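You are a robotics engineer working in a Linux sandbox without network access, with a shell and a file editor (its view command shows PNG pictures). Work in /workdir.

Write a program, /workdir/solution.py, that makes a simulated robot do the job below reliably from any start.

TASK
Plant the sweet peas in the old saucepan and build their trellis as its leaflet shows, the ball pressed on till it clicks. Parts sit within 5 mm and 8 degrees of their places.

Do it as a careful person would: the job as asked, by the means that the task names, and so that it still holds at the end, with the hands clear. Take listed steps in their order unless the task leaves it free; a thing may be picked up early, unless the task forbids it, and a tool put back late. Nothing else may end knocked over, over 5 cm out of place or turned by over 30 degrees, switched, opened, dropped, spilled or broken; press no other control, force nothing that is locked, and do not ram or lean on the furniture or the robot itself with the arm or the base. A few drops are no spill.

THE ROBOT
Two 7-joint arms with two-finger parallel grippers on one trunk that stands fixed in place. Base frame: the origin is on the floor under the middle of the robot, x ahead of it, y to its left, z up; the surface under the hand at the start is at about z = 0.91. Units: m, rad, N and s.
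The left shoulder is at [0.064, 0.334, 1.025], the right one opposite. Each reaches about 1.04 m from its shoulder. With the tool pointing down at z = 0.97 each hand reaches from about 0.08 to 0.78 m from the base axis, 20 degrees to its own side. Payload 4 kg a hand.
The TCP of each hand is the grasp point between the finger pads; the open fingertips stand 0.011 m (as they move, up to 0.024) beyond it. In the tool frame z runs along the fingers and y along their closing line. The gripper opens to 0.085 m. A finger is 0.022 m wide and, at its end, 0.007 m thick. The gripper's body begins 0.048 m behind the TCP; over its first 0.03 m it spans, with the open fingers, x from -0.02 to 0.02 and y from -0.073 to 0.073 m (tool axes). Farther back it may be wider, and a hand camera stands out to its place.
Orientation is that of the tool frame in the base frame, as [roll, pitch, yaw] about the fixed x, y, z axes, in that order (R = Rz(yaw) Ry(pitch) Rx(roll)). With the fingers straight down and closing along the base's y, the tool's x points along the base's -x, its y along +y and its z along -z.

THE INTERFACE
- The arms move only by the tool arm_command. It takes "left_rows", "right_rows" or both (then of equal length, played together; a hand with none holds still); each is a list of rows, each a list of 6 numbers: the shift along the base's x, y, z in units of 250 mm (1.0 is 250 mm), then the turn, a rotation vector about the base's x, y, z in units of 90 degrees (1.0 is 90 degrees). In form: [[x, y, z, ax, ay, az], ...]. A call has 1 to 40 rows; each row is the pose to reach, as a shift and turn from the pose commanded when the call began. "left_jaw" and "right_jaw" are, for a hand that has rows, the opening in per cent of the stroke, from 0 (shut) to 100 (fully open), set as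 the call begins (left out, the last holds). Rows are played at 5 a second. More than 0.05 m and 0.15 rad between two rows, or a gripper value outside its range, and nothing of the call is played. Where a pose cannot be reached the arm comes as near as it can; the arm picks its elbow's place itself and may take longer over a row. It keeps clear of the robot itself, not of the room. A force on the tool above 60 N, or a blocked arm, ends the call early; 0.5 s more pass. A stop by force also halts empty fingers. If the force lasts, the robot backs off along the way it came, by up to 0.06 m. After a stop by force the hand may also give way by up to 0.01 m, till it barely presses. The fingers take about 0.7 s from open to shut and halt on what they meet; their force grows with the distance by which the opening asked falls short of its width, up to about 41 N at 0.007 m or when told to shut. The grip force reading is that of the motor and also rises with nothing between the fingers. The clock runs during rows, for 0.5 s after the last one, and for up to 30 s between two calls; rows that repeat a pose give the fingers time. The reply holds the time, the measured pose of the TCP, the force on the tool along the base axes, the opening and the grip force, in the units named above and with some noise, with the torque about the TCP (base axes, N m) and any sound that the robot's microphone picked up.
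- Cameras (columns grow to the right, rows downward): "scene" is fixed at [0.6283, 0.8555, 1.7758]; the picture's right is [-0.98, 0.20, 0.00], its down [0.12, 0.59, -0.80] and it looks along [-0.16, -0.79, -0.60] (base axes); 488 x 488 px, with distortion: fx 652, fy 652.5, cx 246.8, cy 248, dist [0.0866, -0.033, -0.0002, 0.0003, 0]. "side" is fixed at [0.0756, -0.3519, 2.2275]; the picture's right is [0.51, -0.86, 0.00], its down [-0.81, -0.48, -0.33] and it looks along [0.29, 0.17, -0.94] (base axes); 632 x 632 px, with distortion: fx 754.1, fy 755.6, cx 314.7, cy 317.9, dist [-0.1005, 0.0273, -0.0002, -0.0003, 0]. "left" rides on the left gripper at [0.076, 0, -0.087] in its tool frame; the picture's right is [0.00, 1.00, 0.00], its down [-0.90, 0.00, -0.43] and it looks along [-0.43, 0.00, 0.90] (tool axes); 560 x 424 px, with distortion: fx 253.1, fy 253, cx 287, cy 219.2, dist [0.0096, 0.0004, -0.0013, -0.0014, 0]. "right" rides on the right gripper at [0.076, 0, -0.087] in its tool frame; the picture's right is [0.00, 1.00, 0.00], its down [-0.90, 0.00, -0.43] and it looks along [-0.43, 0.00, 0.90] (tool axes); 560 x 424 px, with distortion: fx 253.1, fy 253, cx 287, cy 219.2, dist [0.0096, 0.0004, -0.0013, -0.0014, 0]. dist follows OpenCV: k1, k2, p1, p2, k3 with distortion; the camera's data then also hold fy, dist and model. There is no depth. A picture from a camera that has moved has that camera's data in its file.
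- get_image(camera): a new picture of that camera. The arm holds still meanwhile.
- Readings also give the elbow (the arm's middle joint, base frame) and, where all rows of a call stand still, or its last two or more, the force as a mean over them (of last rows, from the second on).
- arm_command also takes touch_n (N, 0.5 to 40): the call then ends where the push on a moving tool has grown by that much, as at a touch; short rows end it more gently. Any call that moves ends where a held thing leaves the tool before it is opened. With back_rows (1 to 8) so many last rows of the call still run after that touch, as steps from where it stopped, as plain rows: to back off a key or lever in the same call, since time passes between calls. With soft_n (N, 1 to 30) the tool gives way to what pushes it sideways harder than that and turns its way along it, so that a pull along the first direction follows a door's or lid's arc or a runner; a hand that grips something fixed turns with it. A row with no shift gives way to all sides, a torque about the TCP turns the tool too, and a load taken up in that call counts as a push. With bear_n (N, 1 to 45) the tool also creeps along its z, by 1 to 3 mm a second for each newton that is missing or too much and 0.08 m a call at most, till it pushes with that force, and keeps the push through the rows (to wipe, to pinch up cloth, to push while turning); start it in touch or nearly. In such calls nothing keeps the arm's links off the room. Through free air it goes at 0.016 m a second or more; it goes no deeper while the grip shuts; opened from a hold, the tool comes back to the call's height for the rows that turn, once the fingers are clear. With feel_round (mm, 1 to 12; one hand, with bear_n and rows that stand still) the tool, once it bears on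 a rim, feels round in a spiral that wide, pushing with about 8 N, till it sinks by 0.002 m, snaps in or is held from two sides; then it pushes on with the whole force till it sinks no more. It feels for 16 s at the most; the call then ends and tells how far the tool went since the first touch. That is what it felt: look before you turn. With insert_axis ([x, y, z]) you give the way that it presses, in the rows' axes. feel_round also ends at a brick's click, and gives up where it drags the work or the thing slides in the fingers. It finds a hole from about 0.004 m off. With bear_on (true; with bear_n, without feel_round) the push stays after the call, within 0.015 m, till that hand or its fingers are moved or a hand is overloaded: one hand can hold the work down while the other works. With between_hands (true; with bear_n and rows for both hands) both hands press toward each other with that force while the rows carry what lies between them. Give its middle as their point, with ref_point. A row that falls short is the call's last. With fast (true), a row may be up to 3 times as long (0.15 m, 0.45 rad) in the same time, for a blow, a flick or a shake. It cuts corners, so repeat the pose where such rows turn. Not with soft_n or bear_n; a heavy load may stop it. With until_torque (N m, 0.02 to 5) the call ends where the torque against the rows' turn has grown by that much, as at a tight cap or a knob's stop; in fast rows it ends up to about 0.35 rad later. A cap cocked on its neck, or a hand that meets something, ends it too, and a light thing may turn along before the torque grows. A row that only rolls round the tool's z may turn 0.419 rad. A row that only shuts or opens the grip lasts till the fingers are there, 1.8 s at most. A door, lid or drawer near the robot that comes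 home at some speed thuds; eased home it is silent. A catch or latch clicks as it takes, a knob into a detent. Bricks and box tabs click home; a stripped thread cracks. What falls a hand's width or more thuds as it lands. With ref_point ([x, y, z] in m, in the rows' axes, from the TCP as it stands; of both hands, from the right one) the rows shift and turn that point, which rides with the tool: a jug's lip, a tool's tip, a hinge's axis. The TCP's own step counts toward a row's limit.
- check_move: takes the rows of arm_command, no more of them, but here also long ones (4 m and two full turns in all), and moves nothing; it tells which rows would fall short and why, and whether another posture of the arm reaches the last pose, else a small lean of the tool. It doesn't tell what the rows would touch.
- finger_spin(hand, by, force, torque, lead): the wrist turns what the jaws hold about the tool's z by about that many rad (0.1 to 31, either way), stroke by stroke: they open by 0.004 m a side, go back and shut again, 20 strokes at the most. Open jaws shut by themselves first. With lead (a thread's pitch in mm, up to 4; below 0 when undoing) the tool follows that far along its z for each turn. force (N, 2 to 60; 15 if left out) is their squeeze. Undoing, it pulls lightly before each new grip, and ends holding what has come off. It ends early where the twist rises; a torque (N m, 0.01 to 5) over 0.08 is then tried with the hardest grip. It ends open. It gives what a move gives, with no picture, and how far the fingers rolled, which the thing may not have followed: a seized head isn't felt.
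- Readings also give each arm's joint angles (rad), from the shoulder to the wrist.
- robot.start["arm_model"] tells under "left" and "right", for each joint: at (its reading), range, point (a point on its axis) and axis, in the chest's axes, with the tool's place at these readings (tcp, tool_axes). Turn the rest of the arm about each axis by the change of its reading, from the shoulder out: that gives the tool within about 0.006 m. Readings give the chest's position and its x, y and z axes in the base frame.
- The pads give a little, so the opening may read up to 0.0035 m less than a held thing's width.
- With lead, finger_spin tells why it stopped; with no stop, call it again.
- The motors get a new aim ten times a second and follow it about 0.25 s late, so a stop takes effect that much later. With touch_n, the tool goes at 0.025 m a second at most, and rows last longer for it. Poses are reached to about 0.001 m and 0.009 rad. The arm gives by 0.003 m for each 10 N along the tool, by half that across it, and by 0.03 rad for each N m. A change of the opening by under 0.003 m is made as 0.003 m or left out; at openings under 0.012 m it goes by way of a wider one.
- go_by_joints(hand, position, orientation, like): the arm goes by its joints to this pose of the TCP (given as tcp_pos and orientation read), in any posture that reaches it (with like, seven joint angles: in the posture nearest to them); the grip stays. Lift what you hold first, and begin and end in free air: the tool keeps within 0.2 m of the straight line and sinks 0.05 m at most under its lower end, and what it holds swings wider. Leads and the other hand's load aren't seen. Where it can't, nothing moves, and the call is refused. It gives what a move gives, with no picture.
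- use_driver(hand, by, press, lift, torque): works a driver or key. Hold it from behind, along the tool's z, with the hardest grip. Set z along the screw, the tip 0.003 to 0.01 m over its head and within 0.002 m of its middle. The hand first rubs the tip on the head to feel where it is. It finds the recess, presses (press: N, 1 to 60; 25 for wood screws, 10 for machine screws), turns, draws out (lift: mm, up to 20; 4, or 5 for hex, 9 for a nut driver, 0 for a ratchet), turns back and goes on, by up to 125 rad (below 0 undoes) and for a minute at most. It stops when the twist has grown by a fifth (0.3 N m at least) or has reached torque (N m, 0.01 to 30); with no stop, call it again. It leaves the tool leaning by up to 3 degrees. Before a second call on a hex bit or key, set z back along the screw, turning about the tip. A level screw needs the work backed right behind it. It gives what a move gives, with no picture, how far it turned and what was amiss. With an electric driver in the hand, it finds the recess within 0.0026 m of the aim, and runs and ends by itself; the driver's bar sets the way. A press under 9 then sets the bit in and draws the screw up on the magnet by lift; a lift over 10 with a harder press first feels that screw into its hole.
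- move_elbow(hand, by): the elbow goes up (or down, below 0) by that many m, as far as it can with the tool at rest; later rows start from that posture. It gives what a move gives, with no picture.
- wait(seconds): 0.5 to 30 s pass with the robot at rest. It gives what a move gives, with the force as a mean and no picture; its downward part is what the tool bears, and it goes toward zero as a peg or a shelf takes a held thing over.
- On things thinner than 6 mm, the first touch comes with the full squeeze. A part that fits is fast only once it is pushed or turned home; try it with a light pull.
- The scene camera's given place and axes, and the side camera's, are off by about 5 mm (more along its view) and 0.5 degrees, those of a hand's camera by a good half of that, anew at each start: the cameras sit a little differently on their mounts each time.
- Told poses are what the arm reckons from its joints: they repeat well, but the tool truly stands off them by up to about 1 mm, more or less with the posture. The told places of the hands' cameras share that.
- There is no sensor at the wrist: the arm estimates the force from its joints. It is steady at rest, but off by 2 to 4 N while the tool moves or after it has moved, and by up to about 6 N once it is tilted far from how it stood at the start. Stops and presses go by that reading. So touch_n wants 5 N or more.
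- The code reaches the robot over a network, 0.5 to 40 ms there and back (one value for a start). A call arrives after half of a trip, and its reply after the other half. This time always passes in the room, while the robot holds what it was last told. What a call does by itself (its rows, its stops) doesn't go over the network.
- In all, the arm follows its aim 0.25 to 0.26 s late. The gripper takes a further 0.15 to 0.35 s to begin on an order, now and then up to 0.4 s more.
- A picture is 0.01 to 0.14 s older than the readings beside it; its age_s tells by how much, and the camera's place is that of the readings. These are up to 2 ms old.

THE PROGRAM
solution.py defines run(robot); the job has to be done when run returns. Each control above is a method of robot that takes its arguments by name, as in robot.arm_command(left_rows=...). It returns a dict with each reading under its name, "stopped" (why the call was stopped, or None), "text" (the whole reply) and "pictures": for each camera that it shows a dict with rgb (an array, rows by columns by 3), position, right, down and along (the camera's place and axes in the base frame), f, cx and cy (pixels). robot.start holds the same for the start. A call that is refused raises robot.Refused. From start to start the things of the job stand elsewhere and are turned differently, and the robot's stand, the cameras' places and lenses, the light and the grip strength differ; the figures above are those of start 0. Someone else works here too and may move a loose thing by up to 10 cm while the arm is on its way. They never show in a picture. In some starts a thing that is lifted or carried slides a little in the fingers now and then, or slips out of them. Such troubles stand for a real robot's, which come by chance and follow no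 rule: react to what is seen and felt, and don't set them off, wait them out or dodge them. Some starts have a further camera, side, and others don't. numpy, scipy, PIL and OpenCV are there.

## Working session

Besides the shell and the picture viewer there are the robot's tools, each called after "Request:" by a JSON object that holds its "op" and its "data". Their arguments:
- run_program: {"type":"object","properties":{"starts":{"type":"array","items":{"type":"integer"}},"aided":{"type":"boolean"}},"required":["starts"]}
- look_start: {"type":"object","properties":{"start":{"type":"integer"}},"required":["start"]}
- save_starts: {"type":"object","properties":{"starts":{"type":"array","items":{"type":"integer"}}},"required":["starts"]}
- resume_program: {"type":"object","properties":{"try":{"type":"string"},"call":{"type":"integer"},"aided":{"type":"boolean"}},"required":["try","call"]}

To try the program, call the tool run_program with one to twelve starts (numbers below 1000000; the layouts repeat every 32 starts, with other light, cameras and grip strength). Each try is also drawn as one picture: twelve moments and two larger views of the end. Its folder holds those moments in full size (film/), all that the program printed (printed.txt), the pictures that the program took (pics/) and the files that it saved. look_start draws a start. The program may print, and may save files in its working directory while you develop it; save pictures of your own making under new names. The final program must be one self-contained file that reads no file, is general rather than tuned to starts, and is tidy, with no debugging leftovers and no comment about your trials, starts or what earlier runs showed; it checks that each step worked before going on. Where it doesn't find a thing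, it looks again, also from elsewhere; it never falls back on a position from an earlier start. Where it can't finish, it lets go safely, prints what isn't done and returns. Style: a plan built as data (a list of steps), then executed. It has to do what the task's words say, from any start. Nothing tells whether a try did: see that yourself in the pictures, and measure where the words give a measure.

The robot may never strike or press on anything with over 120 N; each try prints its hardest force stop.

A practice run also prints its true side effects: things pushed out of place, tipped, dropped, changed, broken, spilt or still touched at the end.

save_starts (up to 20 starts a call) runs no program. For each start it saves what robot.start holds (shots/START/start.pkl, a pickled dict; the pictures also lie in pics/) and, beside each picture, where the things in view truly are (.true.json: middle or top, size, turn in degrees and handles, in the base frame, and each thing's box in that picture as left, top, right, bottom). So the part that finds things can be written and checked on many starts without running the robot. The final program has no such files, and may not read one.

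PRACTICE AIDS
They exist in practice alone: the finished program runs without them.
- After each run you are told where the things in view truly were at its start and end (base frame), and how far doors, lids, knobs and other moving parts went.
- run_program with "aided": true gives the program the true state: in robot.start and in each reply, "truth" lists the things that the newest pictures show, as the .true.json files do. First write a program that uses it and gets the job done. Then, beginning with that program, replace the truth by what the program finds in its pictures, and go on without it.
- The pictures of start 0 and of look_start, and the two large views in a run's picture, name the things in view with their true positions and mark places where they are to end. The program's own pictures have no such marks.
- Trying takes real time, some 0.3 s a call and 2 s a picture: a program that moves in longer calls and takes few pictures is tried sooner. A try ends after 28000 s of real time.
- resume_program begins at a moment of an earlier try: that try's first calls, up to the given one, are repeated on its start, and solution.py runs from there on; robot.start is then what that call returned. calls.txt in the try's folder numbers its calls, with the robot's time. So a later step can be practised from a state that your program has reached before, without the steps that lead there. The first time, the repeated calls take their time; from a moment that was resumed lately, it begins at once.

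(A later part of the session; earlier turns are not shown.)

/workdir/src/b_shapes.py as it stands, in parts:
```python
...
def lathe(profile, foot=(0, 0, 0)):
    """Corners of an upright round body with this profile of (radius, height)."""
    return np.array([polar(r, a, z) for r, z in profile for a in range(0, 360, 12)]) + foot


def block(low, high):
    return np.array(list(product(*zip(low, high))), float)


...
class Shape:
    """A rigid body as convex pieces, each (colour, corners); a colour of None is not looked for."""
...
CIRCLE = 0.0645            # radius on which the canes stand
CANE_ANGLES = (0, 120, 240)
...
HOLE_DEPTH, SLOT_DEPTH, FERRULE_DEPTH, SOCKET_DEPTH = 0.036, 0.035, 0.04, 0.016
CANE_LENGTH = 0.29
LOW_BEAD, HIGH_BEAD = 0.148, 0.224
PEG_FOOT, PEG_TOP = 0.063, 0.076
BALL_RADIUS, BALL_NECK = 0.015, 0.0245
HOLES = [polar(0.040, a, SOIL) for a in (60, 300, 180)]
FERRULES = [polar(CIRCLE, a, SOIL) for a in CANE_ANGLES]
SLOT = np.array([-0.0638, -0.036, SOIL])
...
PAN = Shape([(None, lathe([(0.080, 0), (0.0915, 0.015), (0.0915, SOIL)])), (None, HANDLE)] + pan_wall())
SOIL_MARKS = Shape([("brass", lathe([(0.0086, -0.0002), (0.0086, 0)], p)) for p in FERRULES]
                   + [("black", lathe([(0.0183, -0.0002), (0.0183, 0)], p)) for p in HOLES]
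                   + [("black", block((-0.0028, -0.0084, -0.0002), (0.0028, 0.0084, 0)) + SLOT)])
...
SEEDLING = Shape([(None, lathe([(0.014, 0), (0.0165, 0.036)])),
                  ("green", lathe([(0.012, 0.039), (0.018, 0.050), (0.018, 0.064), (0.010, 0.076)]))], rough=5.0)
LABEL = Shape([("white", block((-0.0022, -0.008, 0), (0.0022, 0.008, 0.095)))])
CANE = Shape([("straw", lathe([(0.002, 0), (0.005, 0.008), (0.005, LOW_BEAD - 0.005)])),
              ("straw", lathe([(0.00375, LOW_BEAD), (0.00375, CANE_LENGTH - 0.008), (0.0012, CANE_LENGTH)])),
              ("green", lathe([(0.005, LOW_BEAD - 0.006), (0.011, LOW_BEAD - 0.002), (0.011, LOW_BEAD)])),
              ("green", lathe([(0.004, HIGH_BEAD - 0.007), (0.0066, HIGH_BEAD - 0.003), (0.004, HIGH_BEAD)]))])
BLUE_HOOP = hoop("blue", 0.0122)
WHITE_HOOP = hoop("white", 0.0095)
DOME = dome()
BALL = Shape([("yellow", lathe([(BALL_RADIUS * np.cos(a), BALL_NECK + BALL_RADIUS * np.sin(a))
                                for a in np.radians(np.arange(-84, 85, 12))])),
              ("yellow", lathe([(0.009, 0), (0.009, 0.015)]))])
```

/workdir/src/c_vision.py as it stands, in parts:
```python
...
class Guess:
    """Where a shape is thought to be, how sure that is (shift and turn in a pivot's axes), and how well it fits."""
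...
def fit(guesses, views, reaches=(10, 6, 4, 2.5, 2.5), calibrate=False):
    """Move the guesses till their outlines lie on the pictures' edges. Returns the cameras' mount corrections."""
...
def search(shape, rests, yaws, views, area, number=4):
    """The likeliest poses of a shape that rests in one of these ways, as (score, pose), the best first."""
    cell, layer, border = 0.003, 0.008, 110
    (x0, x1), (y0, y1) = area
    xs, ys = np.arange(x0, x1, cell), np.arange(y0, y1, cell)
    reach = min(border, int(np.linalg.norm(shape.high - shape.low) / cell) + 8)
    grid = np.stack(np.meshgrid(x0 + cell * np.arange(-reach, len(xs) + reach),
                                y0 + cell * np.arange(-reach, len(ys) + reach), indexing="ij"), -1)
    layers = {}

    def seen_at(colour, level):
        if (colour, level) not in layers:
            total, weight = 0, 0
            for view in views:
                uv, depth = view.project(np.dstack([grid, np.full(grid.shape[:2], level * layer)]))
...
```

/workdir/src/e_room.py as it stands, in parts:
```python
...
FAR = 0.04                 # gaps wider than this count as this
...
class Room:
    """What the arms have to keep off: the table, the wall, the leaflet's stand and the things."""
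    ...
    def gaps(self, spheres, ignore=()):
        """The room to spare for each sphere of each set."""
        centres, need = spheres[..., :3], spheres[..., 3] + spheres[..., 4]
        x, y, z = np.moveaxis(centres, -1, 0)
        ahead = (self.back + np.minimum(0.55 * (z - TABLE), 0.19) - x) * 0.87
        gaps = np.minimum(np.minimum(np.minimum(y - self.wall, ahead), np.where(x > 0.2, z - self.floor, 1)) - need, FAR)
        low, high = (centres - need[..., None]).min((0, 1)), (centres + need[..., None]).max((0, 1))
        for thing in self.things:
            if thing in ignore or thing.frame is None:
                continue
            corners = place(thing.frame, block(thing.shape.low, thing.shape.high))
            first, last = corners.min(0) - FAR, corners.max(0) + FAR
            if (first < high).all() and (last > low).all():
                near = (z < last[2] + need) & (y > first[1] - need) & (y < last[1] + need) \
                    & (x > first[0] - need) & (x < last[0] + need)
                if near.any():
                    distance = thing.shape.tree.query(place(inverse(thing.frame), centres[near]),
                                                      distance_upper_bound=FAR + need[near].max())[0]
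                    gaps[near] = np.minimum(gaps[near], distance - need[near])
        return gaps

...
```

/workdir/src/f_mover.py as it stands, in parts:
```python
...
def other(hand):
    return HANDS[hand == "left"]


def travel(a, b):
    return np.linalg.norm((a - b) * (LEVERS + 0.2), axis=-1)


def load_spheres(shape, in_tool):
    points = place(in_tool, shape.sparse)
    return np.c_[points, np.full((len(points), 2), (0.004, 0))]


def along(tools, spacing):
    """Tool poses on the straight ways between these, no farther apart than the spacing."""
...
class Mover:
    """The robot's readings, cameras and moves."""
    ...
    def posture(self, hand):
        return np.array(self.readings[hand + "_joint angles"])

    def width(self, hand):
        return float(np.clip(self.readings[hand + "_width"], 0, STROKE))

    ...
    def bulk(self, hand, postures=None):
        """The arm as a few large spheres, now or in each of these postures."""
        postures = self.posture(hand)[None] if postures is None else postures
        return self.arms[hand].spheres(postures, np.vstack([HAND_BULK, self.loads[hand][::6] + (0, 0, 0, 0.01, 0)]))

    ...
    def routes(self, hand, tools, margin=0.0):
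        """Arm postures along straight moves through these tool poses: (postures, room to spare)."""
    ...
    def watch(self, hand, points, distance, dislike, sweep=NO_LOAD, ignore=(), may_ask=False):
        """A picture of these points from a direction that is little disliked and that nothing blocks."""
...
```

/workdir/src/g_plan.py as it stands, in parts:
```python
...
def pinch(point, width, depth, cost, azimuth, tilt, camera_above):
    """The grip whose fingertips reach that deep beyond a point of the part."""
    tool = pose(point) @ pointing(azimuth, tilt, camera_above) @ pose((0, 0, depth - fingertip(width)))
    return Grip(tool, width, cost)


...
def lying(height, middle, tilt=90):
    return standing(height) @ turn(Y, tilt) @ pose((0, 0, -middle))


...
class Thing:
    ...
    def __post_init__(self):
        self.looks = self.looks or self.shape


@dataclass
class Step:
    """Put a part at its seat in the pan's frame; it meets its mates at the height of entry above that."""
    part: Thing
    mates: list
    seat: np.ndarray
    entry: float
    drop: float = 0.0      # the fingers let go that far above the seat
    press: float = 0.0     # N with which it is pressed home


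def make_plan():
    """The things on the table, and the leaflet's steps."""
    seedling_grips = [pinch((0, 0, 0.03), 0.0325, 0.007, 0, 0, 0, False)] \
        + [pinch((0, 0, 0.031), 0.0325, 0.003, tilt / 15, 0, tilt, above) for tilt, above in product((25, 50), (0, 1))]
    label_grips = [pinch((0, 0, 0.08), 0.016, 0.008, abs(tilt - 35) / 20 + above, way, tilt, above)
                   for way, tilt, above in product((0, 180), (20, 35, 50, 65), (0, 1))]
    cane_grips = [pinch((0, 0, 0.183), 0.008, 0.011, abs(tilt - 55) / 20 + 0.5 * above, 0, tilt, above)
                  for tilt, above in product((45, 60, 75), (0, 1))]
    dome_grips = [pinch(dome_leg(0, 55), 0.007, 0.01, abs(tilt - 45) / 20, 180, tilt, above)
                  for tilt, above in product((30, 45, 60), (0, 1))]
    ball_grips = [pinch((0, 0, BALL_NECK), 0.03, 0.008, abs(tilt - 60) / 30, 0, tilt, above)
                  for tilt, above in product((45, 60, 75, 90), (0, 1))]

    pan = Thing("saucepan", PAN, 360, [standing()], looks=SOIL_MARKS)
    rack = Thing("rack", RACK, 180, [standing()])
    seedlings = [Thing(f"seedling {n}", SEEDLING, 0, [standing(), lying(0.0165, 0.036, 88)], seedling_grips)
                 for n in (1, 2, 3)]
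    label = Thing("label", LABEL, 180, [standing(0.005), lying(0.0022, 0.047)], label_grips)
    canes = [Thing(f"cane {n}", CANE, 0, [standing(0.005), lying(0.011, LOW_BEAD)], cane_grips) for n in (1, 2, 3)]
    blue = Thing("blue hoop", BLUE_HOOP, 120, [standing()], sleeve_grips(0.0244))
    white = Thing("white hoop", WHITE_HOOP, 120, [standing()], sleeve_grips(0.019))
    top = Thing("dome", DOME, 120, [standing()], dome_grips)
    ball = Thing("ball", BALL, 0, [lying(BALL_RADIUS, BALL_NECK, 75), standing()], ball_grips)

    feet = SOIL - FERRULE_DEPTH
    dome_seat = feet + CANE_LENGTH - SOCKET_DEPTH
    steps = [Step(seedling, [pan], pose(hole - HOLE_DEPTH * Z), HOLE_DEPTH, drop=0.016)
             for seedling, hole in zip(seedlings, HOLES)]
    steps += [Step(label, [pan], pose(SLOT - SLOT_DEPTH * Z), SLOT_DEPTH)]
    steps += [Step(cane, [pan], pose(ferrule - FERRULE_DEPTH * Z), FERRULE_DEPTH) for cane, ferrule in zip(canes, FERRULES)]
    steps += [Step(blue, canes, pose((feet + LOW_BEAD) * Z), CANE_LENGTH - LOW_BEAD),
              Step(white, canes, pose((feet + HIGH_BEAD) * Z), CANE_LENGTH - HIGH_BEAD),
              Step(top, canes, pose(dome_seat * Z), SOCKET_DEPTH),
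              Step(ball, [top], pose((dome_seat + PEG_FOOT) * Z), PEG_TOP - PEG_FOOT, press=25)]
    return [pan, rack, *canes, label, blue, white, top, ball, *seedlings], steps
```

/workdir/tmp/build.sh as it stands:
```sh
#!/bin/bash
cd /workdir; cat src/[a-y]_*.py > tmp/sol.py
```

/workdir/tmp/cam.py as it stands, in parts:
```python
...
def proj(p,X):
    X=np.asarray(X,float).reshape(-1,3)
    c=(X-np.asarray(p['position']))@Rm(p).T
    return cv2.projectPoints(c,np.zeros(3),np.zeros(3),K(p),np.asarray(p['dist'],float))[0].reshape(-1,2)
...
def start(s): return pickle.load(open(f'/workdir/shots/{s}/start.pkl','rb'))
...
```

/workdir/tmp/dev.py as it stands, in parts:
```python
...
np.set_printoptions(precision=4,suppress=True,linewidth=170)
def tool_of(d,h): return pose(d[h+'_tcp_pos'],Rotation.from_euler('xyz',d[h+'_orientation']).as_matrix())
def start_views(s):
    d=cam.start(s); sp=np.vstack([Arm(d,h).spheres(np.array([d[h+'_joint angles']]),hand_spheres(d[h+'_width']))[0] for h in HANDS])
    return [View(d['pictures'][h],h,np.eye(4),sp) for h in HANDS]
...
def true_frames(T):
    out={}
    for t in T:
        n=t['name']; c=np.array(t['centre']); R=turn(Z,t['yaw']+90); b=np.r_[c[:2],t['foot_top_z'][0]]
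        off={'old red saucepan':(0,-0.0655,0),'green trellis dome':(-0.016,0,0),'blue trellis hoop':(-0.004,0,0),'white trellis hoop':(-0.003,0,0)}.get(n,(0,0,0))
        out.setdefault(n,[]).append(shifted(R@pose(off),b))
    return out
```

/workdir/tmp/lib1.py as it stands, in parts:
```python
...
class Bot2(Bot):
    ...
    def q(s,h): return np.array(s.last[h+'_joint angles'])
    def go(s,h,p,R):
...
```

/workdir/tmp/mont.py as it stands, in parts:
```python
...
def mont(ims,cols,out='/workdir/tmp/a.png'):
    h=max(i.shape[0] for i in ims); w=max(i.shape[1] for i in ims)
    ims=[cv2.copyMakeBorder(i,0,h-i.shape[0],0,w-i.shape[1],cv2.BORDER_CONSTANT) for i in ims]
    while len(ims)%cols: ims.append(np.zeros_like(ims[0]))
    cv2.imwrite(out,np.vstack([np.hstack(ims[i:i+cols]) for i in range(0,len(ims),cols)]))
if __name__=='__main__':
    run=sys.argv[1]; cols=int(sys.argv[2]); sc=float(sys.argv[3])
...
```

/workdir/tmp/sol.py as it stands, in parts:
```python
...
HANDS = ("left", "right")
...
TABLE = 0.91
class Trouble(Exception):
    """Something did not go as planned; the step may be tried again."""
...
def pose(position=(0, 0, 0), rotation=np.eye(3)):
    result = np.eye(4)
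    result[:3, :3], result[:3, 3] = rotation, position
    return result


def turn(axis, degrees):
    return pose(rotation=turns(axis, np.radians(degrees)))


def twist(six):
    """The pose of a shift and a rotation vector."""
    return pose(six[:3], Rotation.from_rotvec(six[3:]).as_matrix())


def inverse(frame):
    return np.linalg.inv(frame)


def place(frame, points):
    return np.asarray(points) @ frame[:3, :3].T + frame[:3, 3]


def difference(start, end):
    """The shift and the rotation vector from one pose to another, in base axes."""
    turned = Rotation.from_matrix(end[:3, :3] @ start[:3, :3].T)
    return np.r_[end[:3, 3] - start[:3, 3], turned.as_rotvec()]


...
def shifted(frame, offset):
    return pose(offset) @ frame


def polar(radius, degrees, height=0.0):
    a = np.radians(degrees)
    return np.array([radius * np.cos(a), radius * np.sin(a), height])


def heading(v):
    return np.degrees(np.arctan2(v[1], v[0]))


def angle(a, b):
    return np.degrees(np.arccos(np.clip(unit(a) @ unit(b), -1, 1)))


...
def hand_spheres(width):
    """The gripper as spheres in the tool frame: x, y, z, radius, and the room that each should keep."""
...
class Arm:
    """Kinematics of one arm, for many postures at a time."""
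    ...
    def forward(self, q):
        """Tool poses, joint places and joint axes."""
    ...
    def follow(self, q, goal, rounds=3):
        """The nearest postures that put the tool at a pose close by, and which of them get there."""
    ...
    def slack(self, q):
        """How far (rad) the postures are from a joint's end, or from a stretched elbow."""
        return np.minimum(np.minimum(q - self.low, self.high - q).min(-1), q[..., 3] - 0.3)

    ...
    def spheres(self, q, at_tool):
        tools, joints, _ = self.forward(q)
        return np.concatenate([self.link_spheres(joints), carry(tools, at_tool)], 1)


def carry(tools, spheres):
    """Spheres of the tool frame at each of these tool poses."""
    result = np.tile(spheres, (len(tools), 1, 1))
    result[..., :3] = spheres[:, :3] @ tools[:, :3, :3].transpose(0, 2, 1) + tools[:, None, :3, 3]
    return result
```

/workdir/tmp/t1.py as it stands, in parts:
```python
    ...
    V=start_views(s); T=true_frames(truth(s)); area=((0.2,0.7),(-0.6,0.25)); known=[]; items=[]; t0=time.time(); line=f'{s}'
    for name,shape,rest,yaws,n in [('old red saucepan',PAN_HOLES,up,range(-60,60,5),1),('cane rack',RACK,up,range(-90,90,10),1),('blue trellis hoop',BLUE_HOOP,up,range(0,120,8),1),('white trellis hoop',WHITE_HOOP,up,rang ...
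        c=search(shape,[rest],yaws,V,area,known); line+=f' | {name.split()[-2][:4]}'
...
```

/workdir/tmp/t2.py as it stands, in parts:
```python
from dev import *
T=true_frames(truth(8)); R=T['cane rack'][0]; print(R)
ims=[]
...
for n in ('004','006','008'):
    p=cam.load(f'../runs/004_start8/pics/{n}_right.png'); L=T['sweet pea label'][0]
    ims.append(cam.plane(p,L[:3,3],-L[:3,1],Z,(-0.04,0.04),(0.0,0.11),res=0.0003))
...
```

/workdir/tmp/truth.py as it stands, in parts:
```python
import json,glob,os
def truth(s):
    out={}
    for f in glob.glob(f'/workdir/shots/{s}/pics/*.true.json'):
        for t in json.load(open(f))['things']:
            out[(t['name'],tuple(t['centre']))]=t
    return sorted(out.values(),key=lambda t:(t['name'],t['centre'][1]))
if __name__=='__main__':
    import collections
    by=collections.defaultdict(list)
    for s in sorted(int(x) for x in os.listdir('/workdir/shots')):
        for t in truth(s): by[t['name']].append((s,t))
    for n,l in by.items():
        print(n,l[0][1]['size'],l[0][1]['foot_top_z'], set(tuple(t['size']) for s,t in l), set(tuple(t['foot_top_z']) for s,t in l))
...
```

```bash
cd /workdir; python - <<'E'
s=open('src/c_vision.py').read()
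old=s[s.index("    cell, layer, border ="):s.index("    grid = np.stack(np.meshgrid(x0 + cell")]
new='''    cell, layer = 0.003, 0.008
    (x0, x1), (y0, y1) = area
    xs, ys = np.arange(x0, x1, cell), np.arange(y0, y1, cell)
    reach = int(max(np.linalg.norm(place(rest, shape.sparse)[:, :2], axis=1).max() for rest in rests) / cell) + 8
'''
s=s.replace(old,new)
open('src/c_vision.py','w').write(s)
s=open('src/b_shapes.py').read()
old=s[s.index("SOIL_MARKS ="):s.index("RACK =")]
new='''SMALL_MARKS = Shape([("brass", lathe([(0.0086, -0.0002), (0.0086, 0)], p)) for p in FERRULES]
                    + [("black", block((-0.0028, -0.0084, -0.0002), (0.0028, 0.0084, 0)) + SLOT)])
ALL_MARKS = Shape(SMALL_MARKS.pieces + [("black", lathe([(0.0183, -0.0002), (0.0183, 0)], p)) for p in HOLES])
'''
s=s.replace(old,new)
open('src/b_shapes.py','w').write(s)
s=open('src/g_plan.py').read()
s=s.replace("looks=SOIL_MARKS","looks=ALL_MARKS").replace("lying(BALL_RADIUS, BALL_NECK, 75)","lying(BALL_RADIUS, BALL_NECK)")
s=s.replace('''    """Put a part at its seat in the pan's frame; it meets its mates at the height of entry above that."""
    part: Thing
''','''    """Put one of the parts at its seat in the pan's frame; it meets its mates at the height of entry above that."""
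    parts: list
''')
old=s[s.index("    steps = [Step(seedling"):s.index("    return [pan, rack")]
new='''    steps = [Step(seedlings, [pan], pose(hole - HOLE_DEPTH * Z), HOLE_DEPTH, drop=0.016) for hole in HOLES]
    steps += [Step([label], [pan], pose(SLOT - SLOT_DEPTH * Z), SLOT_DEPTH)]
    steps += [Step(canes, [pan], pose(ferrule - FERRULE_DEPTH * Z), FERRULE_DEPTH) for ferrule in FERRULES]
    steps += [Step([blue], canes, pose((feet + LOW_BEAD) * Z), CANE_LENGTH - LOW_BEAD),
              Step([white], canes, pose((feet + HIGH_BEAD) * Z), CANE_LENGTH - HIGH_BEAD),
              Step([top], canes, pose(dome_seat * Z), SOCKET_DEPTH),
              Step([ball], [top], pose((dome_seat + PEG_FOOT) * Z), PEG_TOP - PEG_FOOT, press=25)]
'''
s=s.replace(old,new)
s=s.replace('''        self.looks = self.looks or self.shape
''','''        self.looks = self.looks or self.shape

    def alike(self, spacing=20):
        """The turns about its axis that leave it the same."""
        return [turn(Z, a) for a in range(0, 360, self.period or spacing)]
''')
open('src/g_plan.py','w').write(s)
E
cat > src/h_eyes.py <<'E'


# ---------------------------------------------------------------- finding things

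TOP = ((0.2, 0.75), (-0.68, 0.3))        # the part of the table that is searched
# hand, the middle of what it looks at, and the camera's azimuth and elevation as seen from there
SURVEY = [("left", (0.45, 0.0), 170, 70), ("right", (0.45, -0.38), 170, 70),
          ("left", (0.58, -0.15), 90, 70), ("right", (0.58, -0.38), 110, 70),
          ("left", (0.36, -0.2), 90, 55), ("right", (0.4, -0.45), 130, 70),
          ("left", (0.55, -0.35), 70, 55), ("left", (0.5, 0.1), 120, 70)]
CALIBRATION = {"left": [(180, 70), (120, 40), (75, 55), (200, 40)], "right": [(180, 70), (200, 40), (255, 55), (150, 45)]}


def near_to(azimuth, elevation):
    """A dislike of camera directions that grows with their distance from this one."""
    return lambda a, e: (abs((a - azimuth + 180) % 360 - 180) * np.cos(np.radians(elevation)) + abs(e - elevation)) / 10


def around(frame, reach):
    return [(max(low, middle - reach), min(high, middle + reach)) for middle, (low, high) in zip(frame[:2, 3], TOP)]


class Eyes:
    """Keeps the places of the things up to date."""

    def __init__(self, mover, room):
        self.mover, self.room = mover, room

    def heed(self, views, *but):
        for view in views:
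            view.heed([thing for thing in self.room.things if thing.frame is not None and thing not in but])

    @staticmethod
    def resting(thing, frame):
        """A guess for a thing that rests on something level."""
        leaning = {CANE: 0.02, LABEL: 0.02, BALL: 0.15}.get(thing.shape, 0.002)
        return Guess(thing.looks, frame, (0.01, 0.01, 0.0004, leaning, leaning, 0.3))

    def find(self, thing, views, area, fallen=False):
        """Search an area for a thing; tells whether it was found."""
        self.heed(views, thing)
        twins = [t.frame for t in self.room.things if t.shape is thing.shape and t is not thing and t.frame is not None]
        guesses = []
        for rest in thing.rests[:None if fallen else 1]:
            upright = rest[2, 2] > 0.9
            yaws = range(-60, 60, 5) if upright and thing.period in (120, 360) else \
                [0] if upright and not thing.period else range(0, 180 if upright else 360, 10)
            for score, frame in search(thing.looks, [rest], yaws, views, area):
                guess = self.resting(thing, frame)
                if score > 0.25:
                    fit([guess], views)
                    if guess.quality > 0.5 and all(np.linalg.norm((guess.frame - t)[:3, 3]) > 0.02 for t in twins):
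                        guesses.append((score * guess.quality, guess.frame))
        if guesses:
            thing.frame = max(guesses, key=lambda guess: guess[0])[1]
        return bool(guesses)

    def confirm(self, thing, views):
        """Refine a thing's place if it is still about where it was."""
        self.heed(views, thing)
        guess = self.resting(thing, thing.frame)
        fit([guess], views)
        if guess.quality > 0.6:
            thing.frame = guess.frame
        return guess.quality > 0.6

    def look_round(self, things, views=(), least=0, fallen=False):
        """Look from one place after another till all these things are found."""
        views = list(views)
        for count, (hand, target, azimuth, elevation) in enumerate(SURVEY, 1):
            try:
                views.append(self.mover.watch(hand, (*target, TABLE + 0.05), 0.4, near_to(azimuth, elevation),
                                              ignore=self.room.things, may_ask=True))
            except Trouble as trouble:
                print(f"One look is left out: {trouble}.")
            if count >= least:
                if all([thing.frame is not None or self.find(thing, views, TOP, fallen) for thing in things]):
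                    return views
        raise Trouble("not found: " + ", ".join(thing.name for thing in things if thing.frame is None))

    def survey(self):
        """Find everything from above, then learn from close looks at the pan how the cameras sit."""
        mover, room = self.mover, self.room
        views = [mover.view(hand) for hand in HANDS]
        room.measure(views)
        for hand in HANDS:
            tool = mover.tool(hand)
            mover.line(hand, shifted(tool @ turn(Y, -20), max(room.floor + 0.05 - tool[2, 3], 0) * Z))
        views = self.look_round(room.things, views, least=2)
        room.floor = TABLE
        pan = room.things[0]
        for hand, directions in CALIBRATION.items():
            views += [mover.watch(hand, place(pan.frame, FERRULES), 0.24, near_to(*direction), may_ask=True)
                      for direction in directions]
        sharp = [thing for thing in room.things if thing.shape in (PAN, BLUE_HOOP, WHITE_HOOP, DOME)]
        self.heed(views, *sharp)
        mover.mounts = fit([self.resting(thing, thing.frame) for thing in sharp], views, calibrate=True)
        for view in views:
            view.frame = view.told @ mover.mounts[view.hand]
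        for thing in room.things:
            self.confirm(thing, views)
E
cat > src/i_job.py <<'E'


# ---------------------------------------------------------------- the job

OPEN = 0.024               # how much wider than a part the fingers open
BACK = pose((0, 0, -0.06))


class Gardener:
    """Carries out the steps."""

    def __init__(self, robot):
        self.room = Room()
        self.room.things, self.steps = make_plan()
        self.pan = self.room.things[0]
        self.mover = Mover(robot, self.room)
        self.eyes = Eyes(self.mover, self.room)

    def entry(self, step):
        """Where the part has to be as it meets its mates."""
        nominal = self.pan.frame @ shifted(step.seat, step.entry * Z)
        if len(step.mates) == 3:
            tips = np.array([place(cane.frame, CANE_LENGTH * Z) for cane in step.mates])
            spokes = place(inverse(nominal), tips) - place(inverse(nominal), tips.mean(0))
            yaw = np.mean([(heading(spoke) + 60) % 120 - 60 for spoke in spokes])
            return pose(tips.mean(0), nominal[:3, :3]) @ turn(Z, yaw)
        if step.mates[0] is not self.pan:
            return step.mates[0].frame @ pose(PEG_TOP * Z)
        return nominal

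    def hand_gap(self, tools, at_tool, ignore=()):
        return self.room.gap(carry(along(tools, 0.012), at_tool), ignore).min()

    def ways_to_take(self, part, grip):
        """(cost, tool poses) of taking a part with this grip: before it, at it, and lifted."""
        lift = (0.06 if part.shape in (CANE, LABEL) else 0.04) * Z
        opened, shut = hand_spheres(grip.width + OPEN), hand_spheres(grip.width)
        for same in part.alike():
            hold = part.frame @ same @ grip.tool
            if hold[2, 2] > 0.05 or self.room.gap(carry(hold[None], opened)) < 0:
                continue
            for before in (hold @ BACK, shifted(hold, 0.07 * Z)):
                tools = [before, hold, shifted(hold, lift)]
                spare = min(self.hand_gap(tools[:1], opened) - MARGIN, self.hand_gap(tools[:2], opened),
                            self.hand_gap(tools[1:], shut, [part]))
                if spare > 0:
                    yield -100 * min(spare, 0.006), tools
                    break

    def ways_to_put(self, step, part, in_tool, width):
        """(cost, tool poses) of putting a part that is held so: high, at its entry, seated, and let go."""
        opened, shut = hand_spheres(width + OPEN / 2), hand_spheres(width)
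        for same in part.alike():
            entry = self.entry(step) @ same @ inverse(in_tool)
            seated = shifted(entry, (step.drop - step.entry) * Z)
            high = shifted(entry, (0.06 if step.mates[0] is self.pan else 0.035) * Z)
            if self.room.gap(carry(seated[None], opened), [part]) < 0:
                continue
            spare = min(self.hand_gap([high], shut, [part]) - MARGIN, self.hand_gap([high, seated], shut, [part]))
            frame, part.frame = part.frame, seated @ in_tool
            for away in (seated @ BACK, shifted(seated, 0.07 * Z)):
                leaving = min(self.hand_gap([away], opened) - MARGIN, self.hand_gap([seated, away], opened))
                if leaving > 0:
                    break
            part.frame = frame
            if min(spare, leaving) > 0:
                turned = 0 if part.period != 180 else 3 * (same[0, 0] * part.frame[0, 0] < 0)
                yield turned - 100 * min(spare, leaving, 0.006), [high, entry, seated, away]

    def with_routes(self, hand, ways):
        """(cost, tool poses, postures) for each posture in which an arm can go these ways."""
        return [(cost - 40 * min(room, 0.03), tools, route) for cost, tools in ways
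                for route, room in zip(*self.mover.routes(hand, tools))]

    def choose(self, step, parts):
        """The best part, hand, grip and way of taking it, such that it can also be put in place."""
        best = (np.inf,)
        for part in parts:
            for grip in sorted(part.grips, key=lambda grip: grip.cost):
                if grip.cost - 4 > best[0]:
                    break
                takes = list(self.ways_to_take(part, grip))
                puts = list(self.ways_to_put(step, part, inverse(grip.tool), grip.width)) if takes else []
                for hand in HANDS if puts else ():
                    first = self.with_routes(hand, takes)
                    second = self.with_routes(hand, puts) if first else []
                    if second:
                        ends = np.array([route[0] for _, _, route in second])
                        for cost, tools, route in first:
                            total = grip.cost + cost + 0.25 * travel(route[0], self.mover.posture(hand)) \
                                + np.min([option[0] for option in second] + 0.5 * travel(ends, route[-1]))
                            best = min(best, (total, part, hand, grip, tools, route), key=lambda option: option[0])
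            if len(best) > 1:
                return best[1:]
        raise Trouble(f"no grip fits the {parts[0].name}")

    def take(self, step):
        """Pick up a part for this step; returns it and the hand."""
        mover = self.mover
        parts = sorted((part for part in step.parts if not part.placed),
                       key=lambda part: np.linalg.norm((part.frame - self.pan.frame)[:2, 3]))
        for _ in range(4):
            part, hand, grip, tools, route = self.choose(step, parts)
            mover.jaw(hand, grip.width + OPEN)
            mover.go(hand, route)
            expected, views = part.frame, [mover.view(hand)]
            if not (self.eyes.confirm(part, views) or self.eyes.find(part, views, around(part.frame, 0.13))):
                part.frame = None
                self.eyes.look_round([part], views, fallen=True)
            change = difference(expected, part.frame)
            if np.linalg.norm(change[:3]) < 0.006 and np.linalg.norm(change[3:]) < 0.2:
                break
        else:
            raise Trouble(f"the {part.name} does not stay where it is seen")
        before, hold, lifted = (part.frame @ inverse(expected) @ tool for tool in tools)
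        mover.line(hand, before)
        if mover.line(hand, hold, touch_n=8):
            mover.line(hand, before)
            raise Trouble(f"the fingers met something on their way to the {part.name}")
        mover.jaw(hand, grip.width - 0.008)
        if not -0.004 < mover.width(hand) - grip.width < 0.004:
            mover.jaw(hand, grip.width + OPEN)
            mover.line(hand, before)
            raise Trouble(f"the fingers did not close on the {part.name}")
        self.in_tool = inverse(hold) @ part.frame
        self.width = mover.width(hand)
        mover.loads[hand] = load_spheres(part.shape, self.in_tool)
        self.held_from, part.frame = part.frame, None
        mover.line(hand, lifted, speed=0.04)
        return part, hand

    def way_to_put(self, step, part, hand):
        part.frame = self.held_from
        ways = list(self.ways_to_put(step, part, self.in_tool, self.width))
        part.frame = None
        options = self.with_routes(hand, ways)
        if not options:
            raise Trouble(f"the {part.name} cannot be put in place as it is held")
        return min(options, key=lambda option: option[0] + 0.5 * travel(option[2][0], self.mover.posture(hand)))[1:]

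    def observe(self, step, part, hand, route):
        """Bring the other hand's camera to where it sees the part meet its mates, across the first camera's view."""
        entry = self.entry(step)
        points = place(entry, [polar(CIRCLE, a) for a in CANE_ANGLES] if len(step.mates) == 3 else [(0, 0, 0)])
        own = heading(place(self.mover.tool(hand), CAMERA) - entry[:3, 3])
        wanted = 40 if step.mates[0] is self.pan else 20

        def dislike(azimuth, elevation):
            return abs(elevation - wanted) / 20 + 3 * np.cos(np.radians(azimuth - own)) ** 2

        self.mover.jaw(other(hand), STROKE)
        return self.mover.watch(other(hand), np.vstack([points, points + 0.015 * Z]), 0.24, dislike,
                                np.vstack(self.mover.bulk(hand, route)))

    def measure(self, step, part, hand, views):
        """Fit the held part and its mates together."""
        tool = self.mover.tool(hand)
        held = Guess(part.looks, tool @ self.in_tool, (0.004, 0.001, 0.004, 0.02, 0.08, 0.04), tool)
        mates = [Guess(mate.looks, mate.frame, (0.002, 0.002, 0.0005, *[0.002 if mate is self.pan else 0.015] * 2, 0.02))
                 for mate in step.mates]
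        self.eyes.heed(views, *step.mates)
        fit([held] + mates, views)
        self.in_tool = inverse(tool) @ held.frame
        for mate, guess in zip(step.mates, mates):
            mate.frame = guess.frame
        return held, mates

    def aim(self, step, part, hand):
        """The tool's pose that brings the held part to its entry with the least turn."""
        entry, now = self.entry(step), self.mover.tool(hand) @ self.in_tool
        same = max(part.alike(1), key=lambda same: np.trace(now[:3, :3].T @ (entry @ same)[:3, :3]))
        return entry @ same @ inverse(self.in_tool)

    def put(self, step, part, hand):
        mover = self.mover
        (high, entry, seated, away), route = self.way_to_put(step, part, hand)
        mover.go(hand, route)
        self.measure(step, part, hand, [self.observe(step, part, hand, route), mover.view(hand)])
        for _ in range(3):
            mover.line(hand, shifted(self.aim(step, part, hand), 0.01 * Z), speed=0.05)
            self.measure(step, part, hand, [mover.view(h) for h in HANDS])
            if np.linalg.norm((self.aim(step, part, hand) - mover.tool(hand))[:2, 3]) < 0.0015:
                break
        goal = self.aim(step, part, hand)
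        mover.line(hand, shifted(goal, 0.004 * Z), speed=0.02)
        stopped = mover.line(hand, shifted(goal, -0.006 * Z), speed=0.006, touch_n=6)
        if not stopped:
            stopped = mover.line(hand, shifted(goal, (step.drop - step.entry - (0.02 if not step.drop else 0)) * Z), speed=0.02, touch_n=6)
        print("depth", (goal - mover.tool(hand))[2, 3], stopped)
        if step.press:
            mover.line(hand, shifted(mover.tool(hand), -0.015 * Z), speed=0.005, touch_n=step.press)
            print("depth", (goal - mover.tool(hand))[2, 3], stopped)
        mover.line(hand, shifted(mover.tool(hand), 0.001 * Z), speed=0.005)
        mover.view(other(hand))
        part.frame = shifted(mover.tool(hand) @ self.in_tool, -step.drop * Z)
        mover.jaw(hand, self.width + OPEN / 2)
        mover.loads[hand] = NO_LOAD
        mover.line(hand, shifted(mover.tool(hand), (away - seated)[:3, 3]), speed=0.05)
        part.placed = True
        if part.shape is SEEDLING:
            self.pan.looks = SMALL_MARKS
        self.check(step, part, hand)

    def check(self, step, part, hand):
        views = [self.mover.view(h) for h in HANDS]
        self.eyes.heed(views, part)
        guess = Guess(part.looks, part.frame, (0.003, 0.003, 0.004, 0.04, 0.04, 0.05))
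        fit([guess], views)
        part.frame = guess.frame
        print("check", part.name, guess.quality, difference(self.pan.frame @ step.seat, part.frame))

    def work(self):
        self.eyes.survey()
        for step in self.steps:
            self.put(step, *self.take(step))


def run(robot):
    Gardener(robot).work()
E
cat > tmp/fake.py <<'E'
"""kinematics-only dry run with truth as vision"""
import sys,time,traceback
import sol
from dev import *
class Refused(Exception): pass
class Fake:
    Refused=Refused
    def __init__(s,n):
        s.start=cam.start(n); s.r=dict(s.start); s.arms={h:Arm(s.start,h) for h in HANDS}; s.t=0; s.n=0; s.grip=None
    def set(s,h,q):
        T=s.arms[h].forward(q[None])[0][0]; s.r[h+'_joint angles']=list(q); s.r[h+'_tcp_pos']=T[:3,3]; s.r[h+'_orientation']=Rotation.from_matrix(T[:3,:3]).as_euler('xyz'); s.r['stopped']=None; s.n+=1
        return dict(s.r)
    def go_by_joints(s,hand,position,orientation,like):
        s.t+=0.7+3*np.abs(np.array(like)-s.r[hand+'_joint angles']).max(); return s.set(hand,np.array(like))
    def arm_command(s,**k):
        h='left' if 'left_rows' in k else 'right'; q=np.array(s.r[h+'_joint angles']); T=s.arms[h].forward(q[None])[0][0]
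        if h+'_jaw' in k: s.r[h+'_width']=k[h+'_jaw']*0.00085+(0.007 if s.grip else 0)
        for r in k[h+'_rows']:
            r=np.array(r)*np.repeat([0.25,np.pi/2],3); G=pose(T[:3,3]+r[:3],twist(r)[:3,:3]@T[:3,:3]); q2,ok=s.arms[h].follow(q[None],G); q=q2[0]; s.t+=0.2
            if not ok[0] or s.arms[h].slack(q)<0: print('   !! line unreachable',h,s.arms[h].slack(q)); break
        s.t+=0.5
        return s.set(h,q)
NAMES={'old red saucepan':'saucepan','cane rack':'rack','beaded cane':'cane','sweet pea label':'label','blue trellis hoop':'blue','white trellis hoop':'white','green trellis dome':'dome','yellow ball finial':'ball','sweet pea seedling':'seedling'}
def setup(n):
    F=Fake(n); G=Gardener(F); T=true_frames(truth(n)); G.room.measure(start_views(n))
    fr={NAMES[k]:v for k,v in T.items() if k in NAMES}
    if 'ball' in fr:
        t=[t for t in truth(n) if 'ball' in t['name']][0]; fr['ball']=[pose(t['centre'])@turn(Z,t['yaw'])@turn(Y,90)@pose((0,0,-0.0197))]
    def find(thing,*a,**k):
        if thing.frame is None:
            l=fr.get(thing.name.split()[0])
            if l: thing.frame=l.pop()
            else: G.room.things.remove(thing); [st.parts.remove(thing) for st in G.steps if thing in st.parts]; print('  no truth for',thing.name)
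        return True
    G.eyes.find=find; G.eyes.confirm=lambda *a:True; G.eyes.heed=lambda *a:None
    class V: hand='left'; told=np.eye(4)
    G.mover.view=lambda h:V(); sol.fit=lambda *a,**k:{h:np.eye(4) for h in HANDS}; G.room.measure=lambda v:None
    G.check=lambda step,part,hand:None
    jaw=G.mover.jaw
    def j(h,w):
        F.grip=w<G.mover.width(h)-0.02 and abs(G.mover.width(h)-OPEN-0.008-w)<0.002 or w<0.002; return jaw(h,w)
    G.mover.jaw=j
    line=G.mover.line
    def l(h,goal,**k):
        if k.get('touch_n')==6 and k['speed']==0.02 and not G.cur.drop: goal=shifted(goal,0.02*Z)
        if k.get('touch_n',0)>20: return
        return line(h,goal,**k)
    G.mover.line=l
    return F,G
if __name__=='__main__':
  sol.print=lambda *a:None if a[0]=='depth' else print('   ',*a)
  for n in map(int,sys.argv[1:]):
    t0=time.time(); F,G=setup(n); print(f'== {n} wall {G.room.wall:.3f} back {G.room.back:.3f}')
    try:
        G.eyes.survey(); print(f'survey cpu {time.time()-t0:.1f} sim {F.t:.0f} calls {F.n}')
        for st in G.steps:
            t0=time.time(); s0=F.t; n0=F.n; G.cur=st
            if not [p for p in st.parts if not p.placed]: continue
            part,hand=G.take(st); t1=time.time(); tz=inverse(G.in_tool)[:3,:3]; a0=heading(G.mover.tool(hand)[:3,2]); G.put(st,part,hand); o=G.mover.tool(other(hand)); e=place(o,CAMERA)-G.entry(st)[:3,3]
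            print(f'{part.name:11s}{hand:6s} tilt {angle(tz[:,2],-Z):.0f} above {int(tz[2,0]>0)} az {a0:.0f}->{heading(G.mover.tool(hand)[:3,2]):.0f} obs az {heading(e):.0f} el {90-angle(e,Z):.0f} d {np.linalg.norm(e):.2f} cpu {t1-t0:.1f}+{time.time()-t1:.1f} sim {F.t-s0:.0f} calls {F.n-n0}')
    except Trouble as e: print('TROUBLE',e,traceback.format_exc().splitlines()[-6:-3])
E
bash tmp/build.sh; cd tmp; time python fake.py 0
```

```text
== 0 wall -0.510 back 0.668
survey cpu 4.7 sim 62 calls 16
seedling 2 right  tilt 0 above 0 az 37->30 obs az 75 el 41 d 0.24 cpu 1.4+1.4 sim 28 calls 18
seedling 3 right  tilt 0 above 0 az 24->23 obs az 150 el 41 d 0.24 cpu 1.1+1.5 sim 33 calls 20
seedling 1 right  tilt 0 above 0 az 66->32 obs az 150 el 56 d 0.25 cpu 1.6+1.4 sim 27 calls 19
TROUBLE no grip fits the label ['  File "/workdir/tmp/sol.py", line 1227, in take', '    part, hand, grip, tools, route = self.choose(step, parts)', '                                     ~~~~~~~~~~~^^^^^^^^^^^^^']
real	0m13.902s
user	0m13.839s
sys	0m0.152s
```

```bash
cd /workdir/tmp; cat > t3.py <<'E'
from fake import *
def why(G,sp):
    g=G.room.gaps(sp); i=np.unravel_index(g.argmin(),g.shape); s=sp[i][None,None]
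    who=[t.name for t in G.room.things if t.frame is not None and G.room.gaps(s,[t])[0,0]>g[i]+1e-9] or ['room']
    return f'{g[i]*1000:.1f} {who[0]} #{i[1]} r{s[0,0,3]:.4f}'
if __name__=='__main__':
  for n in map(int,sys.argv[2:]):
    F,G=setup(n); G.room.floor=TABLE
    for t in list(G.room.things): G.eyes.find(t)
    k=int(sys.argv[1])
    for st in G.steps[:k]:
        p=[p for p in st.parts if not p.placed]
        if p: p[0].placed=True; p[0].frame=G.pan.frame@st.seat
    st=G.steps[k]; part=[p for p in st.parts if not p.placed][0]; print(n,part.frame[:3,3],heading(part.frame[:3,0]))
    for g in part.grips:
        tz=g.tool[:3,:3]; takes=list(G.ways_to_take(part,g)); puts=list(G.ways_to_put(st,part,inverse(g.tool),g.width))
        op=hand_spheres(g.width+OPEN)
        holds=[part.frame@s@g.tool for s in part.alike()]; h=max(holds,key=lambda h:G.room.gap(carry(h[None],op))[0]+0.01*h[0,2])
        seats=[shifted(G.entry(st)@s@g.tool,(st.drop-st.entry)*Z) for s in part.alike()]; e=max(seats,key=lambda h:G.room.gap(carry(h[None],op))[0]+0.01*h[0,2])
        print(f'az {heading(tz[:,2]):.0f} tilt {angle(tz[:,2],-Z):.0f} above {int(tz[2,0]>0)} takes {len(takes)}',[len(G.with_routes(x,takes)) for x in HANDS],f'puts {len(puts)}',[len(G.with_routes(x,puts)) for x in HANDS],'| hold',why(G,carry(h[None],op)),'| back',why(G,carry((h@BACK)[None],op)),'| seat',why(G,carry(e[None],hand_spheres(g.width+OPEN/2))))
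E
python t3.py 3 0
```

```text
0 [ 0.487 -0.44   0.915] 12.0
az 0 tilt 20 above 0 takes 0 [0, 0] puts 2 [39, 18] | hold -9.9 room #117 r0.0190 | back -14.2 room #117 r0.0190 | seat 5.2 saucepan #59 r0.0036
az 0 tilt 20 above 1 takes 0 [0, 0] puts 2 [39, 19] | hold -9.6 cane 3 #117 r0.0190 | back -13.0 room #161 r0.0085 | seat 5.2 saucepan #120 r0.0036
az 0 tilt 35 above 0 takes 1 [0, 0] puts 2 [32, 16] | hold 5.9 cane 3 #77 r0.0085 | back 15.8 room #161 r0.0085 | seat 3.9 saucepan #59 r0.0036
az 0 tilt 35 above 1 takes 1 [0, 0] puts 2 [32, 16] | hold 5.9 cane 3 #179 r0.0085 | back 15.8 room #105 r0.0085 | seat 3.9 saucepan #120 r0.0036
az 0 tilt 50 above 0 takes 1 [0, 0] puts 2 [22, 22] | hold 9.8 cane 3 #68 r0.0062 | back 22.0 room #161 r0.0085 | seat 3.3 saucepan #59 r0.0036
az 0 tilt 50 above 1 takes 1 [0, 0] puts 2 [22, 22] | hold 9.8 cane 3 #170 r0.0062 | back 22.0 room #105 r0.0085 | seat 3.3 saucepan #120 r0.0036
az 0 tilt 65 above 0 takes 0 [0, 0] puts 1 [12, 0] | hold -5.2 room #3 r0.0410 | back -39.3 room #3 r0.0410 | seat 3.9 saucepan #59 r0.0036
az 0 tilt 65 above 1 takes 0 [0, 0] puts 2 [12, 0] | hold -5.2 room #3 r0.0410 | back -39.3 room #3 r0.0410 | seat 3.9 saucepan #120 r0.0036
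az 180 tilt 20 above 0 takes 0 [0, 0] puts 2 [39, 18] | hold -9.9 room #117 r0.0190 | back -14.2 room #117 r0.0190 | seat 5.2 saucepan #59 r0.0036
az 180 tilt 20 above 1 takes 0 [0, 0] puts 2 [39, 19] | hold -9.6 cane 3 #117 r0.0190 | back -13.0 room #161 r0.0085 | seat 5.2 saucepan #120 r0.0036
az 180 tilt 35 above 0 takes 1 [0, 0] puts 2 [32, 16] | hold 5.9 cane 3 #77 r0.0085 | back 15.8 room #161 r0.0085 | seat 3.9 saucepan #59 r0.0036
az 180 tilt 35 above 1 takes 1 [0, 0] puts 2 [32, 16] | hold 5.9 cane 3 #179 r0.0085 | back 15.8 room #105 r0.0085 | seat 3.9 saucepan #120 r0.0036
az 180 tilt 50 above 0 takes 1 [0, 0] puts 2 [22, 22] | hold 9.8 cane 3 #68 r0.0062 | back 22.0 room #161 r0.0085 | seat 3.3 saucepan #59 r0.0036
az 180 tilt 50 above 1 takes 1 [0, 0] puts 2 [22, 22] | hold 9.8 cane 3 #170 r0.0062 | back 22.0 room #105 r0.0085 | seat 3.3 saucepan #120 r0.0036
az 180 tilt 65 above 0 takes 0 [0, 0] puts 1 [12, 0] | hold -5.2 room #3 r0.0410 | back -39.3 room #3 r0.0410 | seat 3.9 saucepan #59 r0.0036
az 180 tilt 65 above 1 takes 0 [0, 0] puts 2 [12, 0] | hold -5.2 room #3 r0.0410 | back -39.3 room #3 r0.0410 | seat 3.9 saucepan #120 r0.0036
```

```bash
cd /workdir; python - <<'E'
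s=open('src/e_room.py').read()
old=s[s.index("        ahead = (self.back"):s.index("        low, high = (centres")]
new='''        leaflet = np.maximum((self.back + 0.55 * (z - TABLE) - x) * 0.87, self.wall + 0.22 - y)
        table = np.maximum(z - self.floor, 0.19 - x)
        gaps = np.minimum(np.minimum.reduce([table, leaflet, y - self.wall, self.back + 0.2 - x]) - need, FAR)
'''
s=s.replace(old,new)
open('src/e_room.py','w').write(s)
E
bash tmp/build.sh; cd tmp; cat > t4.py <<'E'
from fake import *
from t3 import why
for n in range(16):
    F,G=setup(n); G.room.floor=TABLE
    for t in list(G.room.things): G.eyes.find(t)
    for st in G.steps[:3]:
        p=[p for p in st.parts if not p.placed]
        if p: p[0].placed=True; p[0].frame=G.pan.frame@st.seat
    st=G.steps[3]; part=st.parts[0]; ok=[]
    for az,tilt in product((0,17,-17,30,-30,90),(10,20,28,35,50,60)):
      for above in (0,1):
        w=0.016*abs(np.cos(np.radians(az)))+0.005*abs(np.sin(np.radians(az)))
        g=pinch((0,0,0.08),w,0.008,0,az,tilt,above)
        takes=list(G.ways_to_take(part,g))
        for h in HANDS:
            r=G.with_routes(h,takes)
            for side in (1,-1):
                if any(np.sign(t[1][0,2])==side for _,t,_ in r): ok.append(f"{h[0]}{'F' if side<0 else ''}{az}/{tilt}{'a' if above else ''}")
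    print(n,f'wall {G.room.wall:.3f} back {G.room.back:.3f}',part.frame[:2,3],f'toWall {part.frame[1,3]-G.room.wall:.3f} yaw {heading(part.frame[:3,0]):.0f}',' '.join(o for o in ok if o[0]=='r' and o[-1]!='a')[:170], sum(o[0]=='l' for o in ok))
E
python t4.py
```

```text
0 wall -0.510 back 0.668 [ 0.487 -0.44 ] toWall 0.070 yaw 12  0
1 wall -0.562 back 0.712 [ 0.572 -0.494] toWall 0.068 yaw 3 r-17/60 0
2 wall -0.510 back 0.664 [ 0.537 -0.427] toWall 0.083 yaw 0 r0/28 r0/35 r0/50 r-17/50 0
3 wall -0.606 back 0.716 [ 0.61  -0.516] toWall 0.090 yaw 21  0
4 wall -0.506 back 0.712 [ 0.567 -0.41 ] toWall 0.096 yaw -23 r0/28 r0/35 r0/50 r0/60 r17/20 r17/28 r17/35 r17/50 r-17/50 r-17/60 r30/10 r30/20 6
5 wall -0.506 back 0.664 [ 0.538 -0.417] toWall 0.089 yaw -7 r0/28 r0/35 r0/50 r-17/50 2
6 wall -0.506 back 0.712 [ 0.578 -0.424] toWall 0.082 yaw -4 r0/28 r0/35 r0/50 r0/60 r-17/50 r-17/60 0
7 wall -0.558 back 0.660 [ 0.532 -0.481] toWall 0.077 yaw -12 r0/28 r0/35 r0/50 r-17/50 0
8 wall -0.506 back 0.704 [ 0.599 -0.405] toWall 0.101 yaw 4 r0/28 r0/35 r0/50 r0/60 r-17/50 r-17/60 0
9 wall -0.506 back 0.716 [ 0.589 -0.42 ] toWall 0.086 yaw 8 r-17/50 r-17/60 0
10 wall -0.610 back 0.708 [ 0.577 -0.52 ] toWall 0.090 yaw -12 r0/28 r0/35 r0/50 r0/60 r17/20 r-17/50 r-17/60 0
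11 wall -0.606 back 0.612 [ 0.546 -0.481] toWall 0.125 yaw 0 r0/28 r0/35 r0/50 r0/60 r17/20 r-17/50 r30/10 rF-30/10 0
12 wall -0.506 back 0.664 [ 0.519 -0.384] toWall 0.122 yaw -20 r0/28 r0/35 r0/50 r17/20 r17/28 r17/35 r17/50 r-17/50 r-17/60 r30/10 r30/20 r30/28 r30/35 8
13 wall -0.510 back 0.668 [ 0.53  -0.411] toWall 0.099 yaw -10 r0/28 r0/35 r0/50 r17/20 r17/28 r-17/50 4
14 wall -0.506 back 0.660 [ 0.474 -0.433] toWall 0.073 yaw -3 r-17/50 2
  no truth for rack
15 wall -0.562 back 0.660 [ 0.528 -0.466] toWall 0.096 yaw -31 r0/28 r0/35 r0/50 r17/20 r17/28 r17/35 r17/50 r-17/50 r-17/60 r30/10 r30/20 r30/28 r30/35 r30/50 6
```

```bash
cd /workdir/tmp; cat > t5.py <<'E'
from dev import *
ims=[]
for s,c in [(1,'side'),(3,'side'),(5,'scene'),(0,'scene')]:
    d=cam.start(s); p=d['pictures'][c]; sc=1.5 if c=='side' else 1.9
    im=cv2.resize(mont.g(p['rgb'])[:,:,::-1].copy(),None,fx=sc,fy=sc,interpolation=cv2.INTER_CUBIC)
    for h in HANDS:
        a=Arm(d,h); sp=a.spheres(np.array([d[h+'_joint angles']]),hand_spheres(0.085)[:4])[0]
        for x in sp:
            u=cam.proj(p,[x[:3]])[0]; z=(x[:3]-p['position'])@np.array(p['along'])
            if abs(u).max()<1500: cv2.circle(im,tuple((u*sc).astype(int)),int(sc*p['f']*x[3]/z),(0,0,255),1,cv2.LINE_AA)
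    ims.append(im)
mont.mont(ims,2)
E
python t5.py
```

```text
(no output)
```

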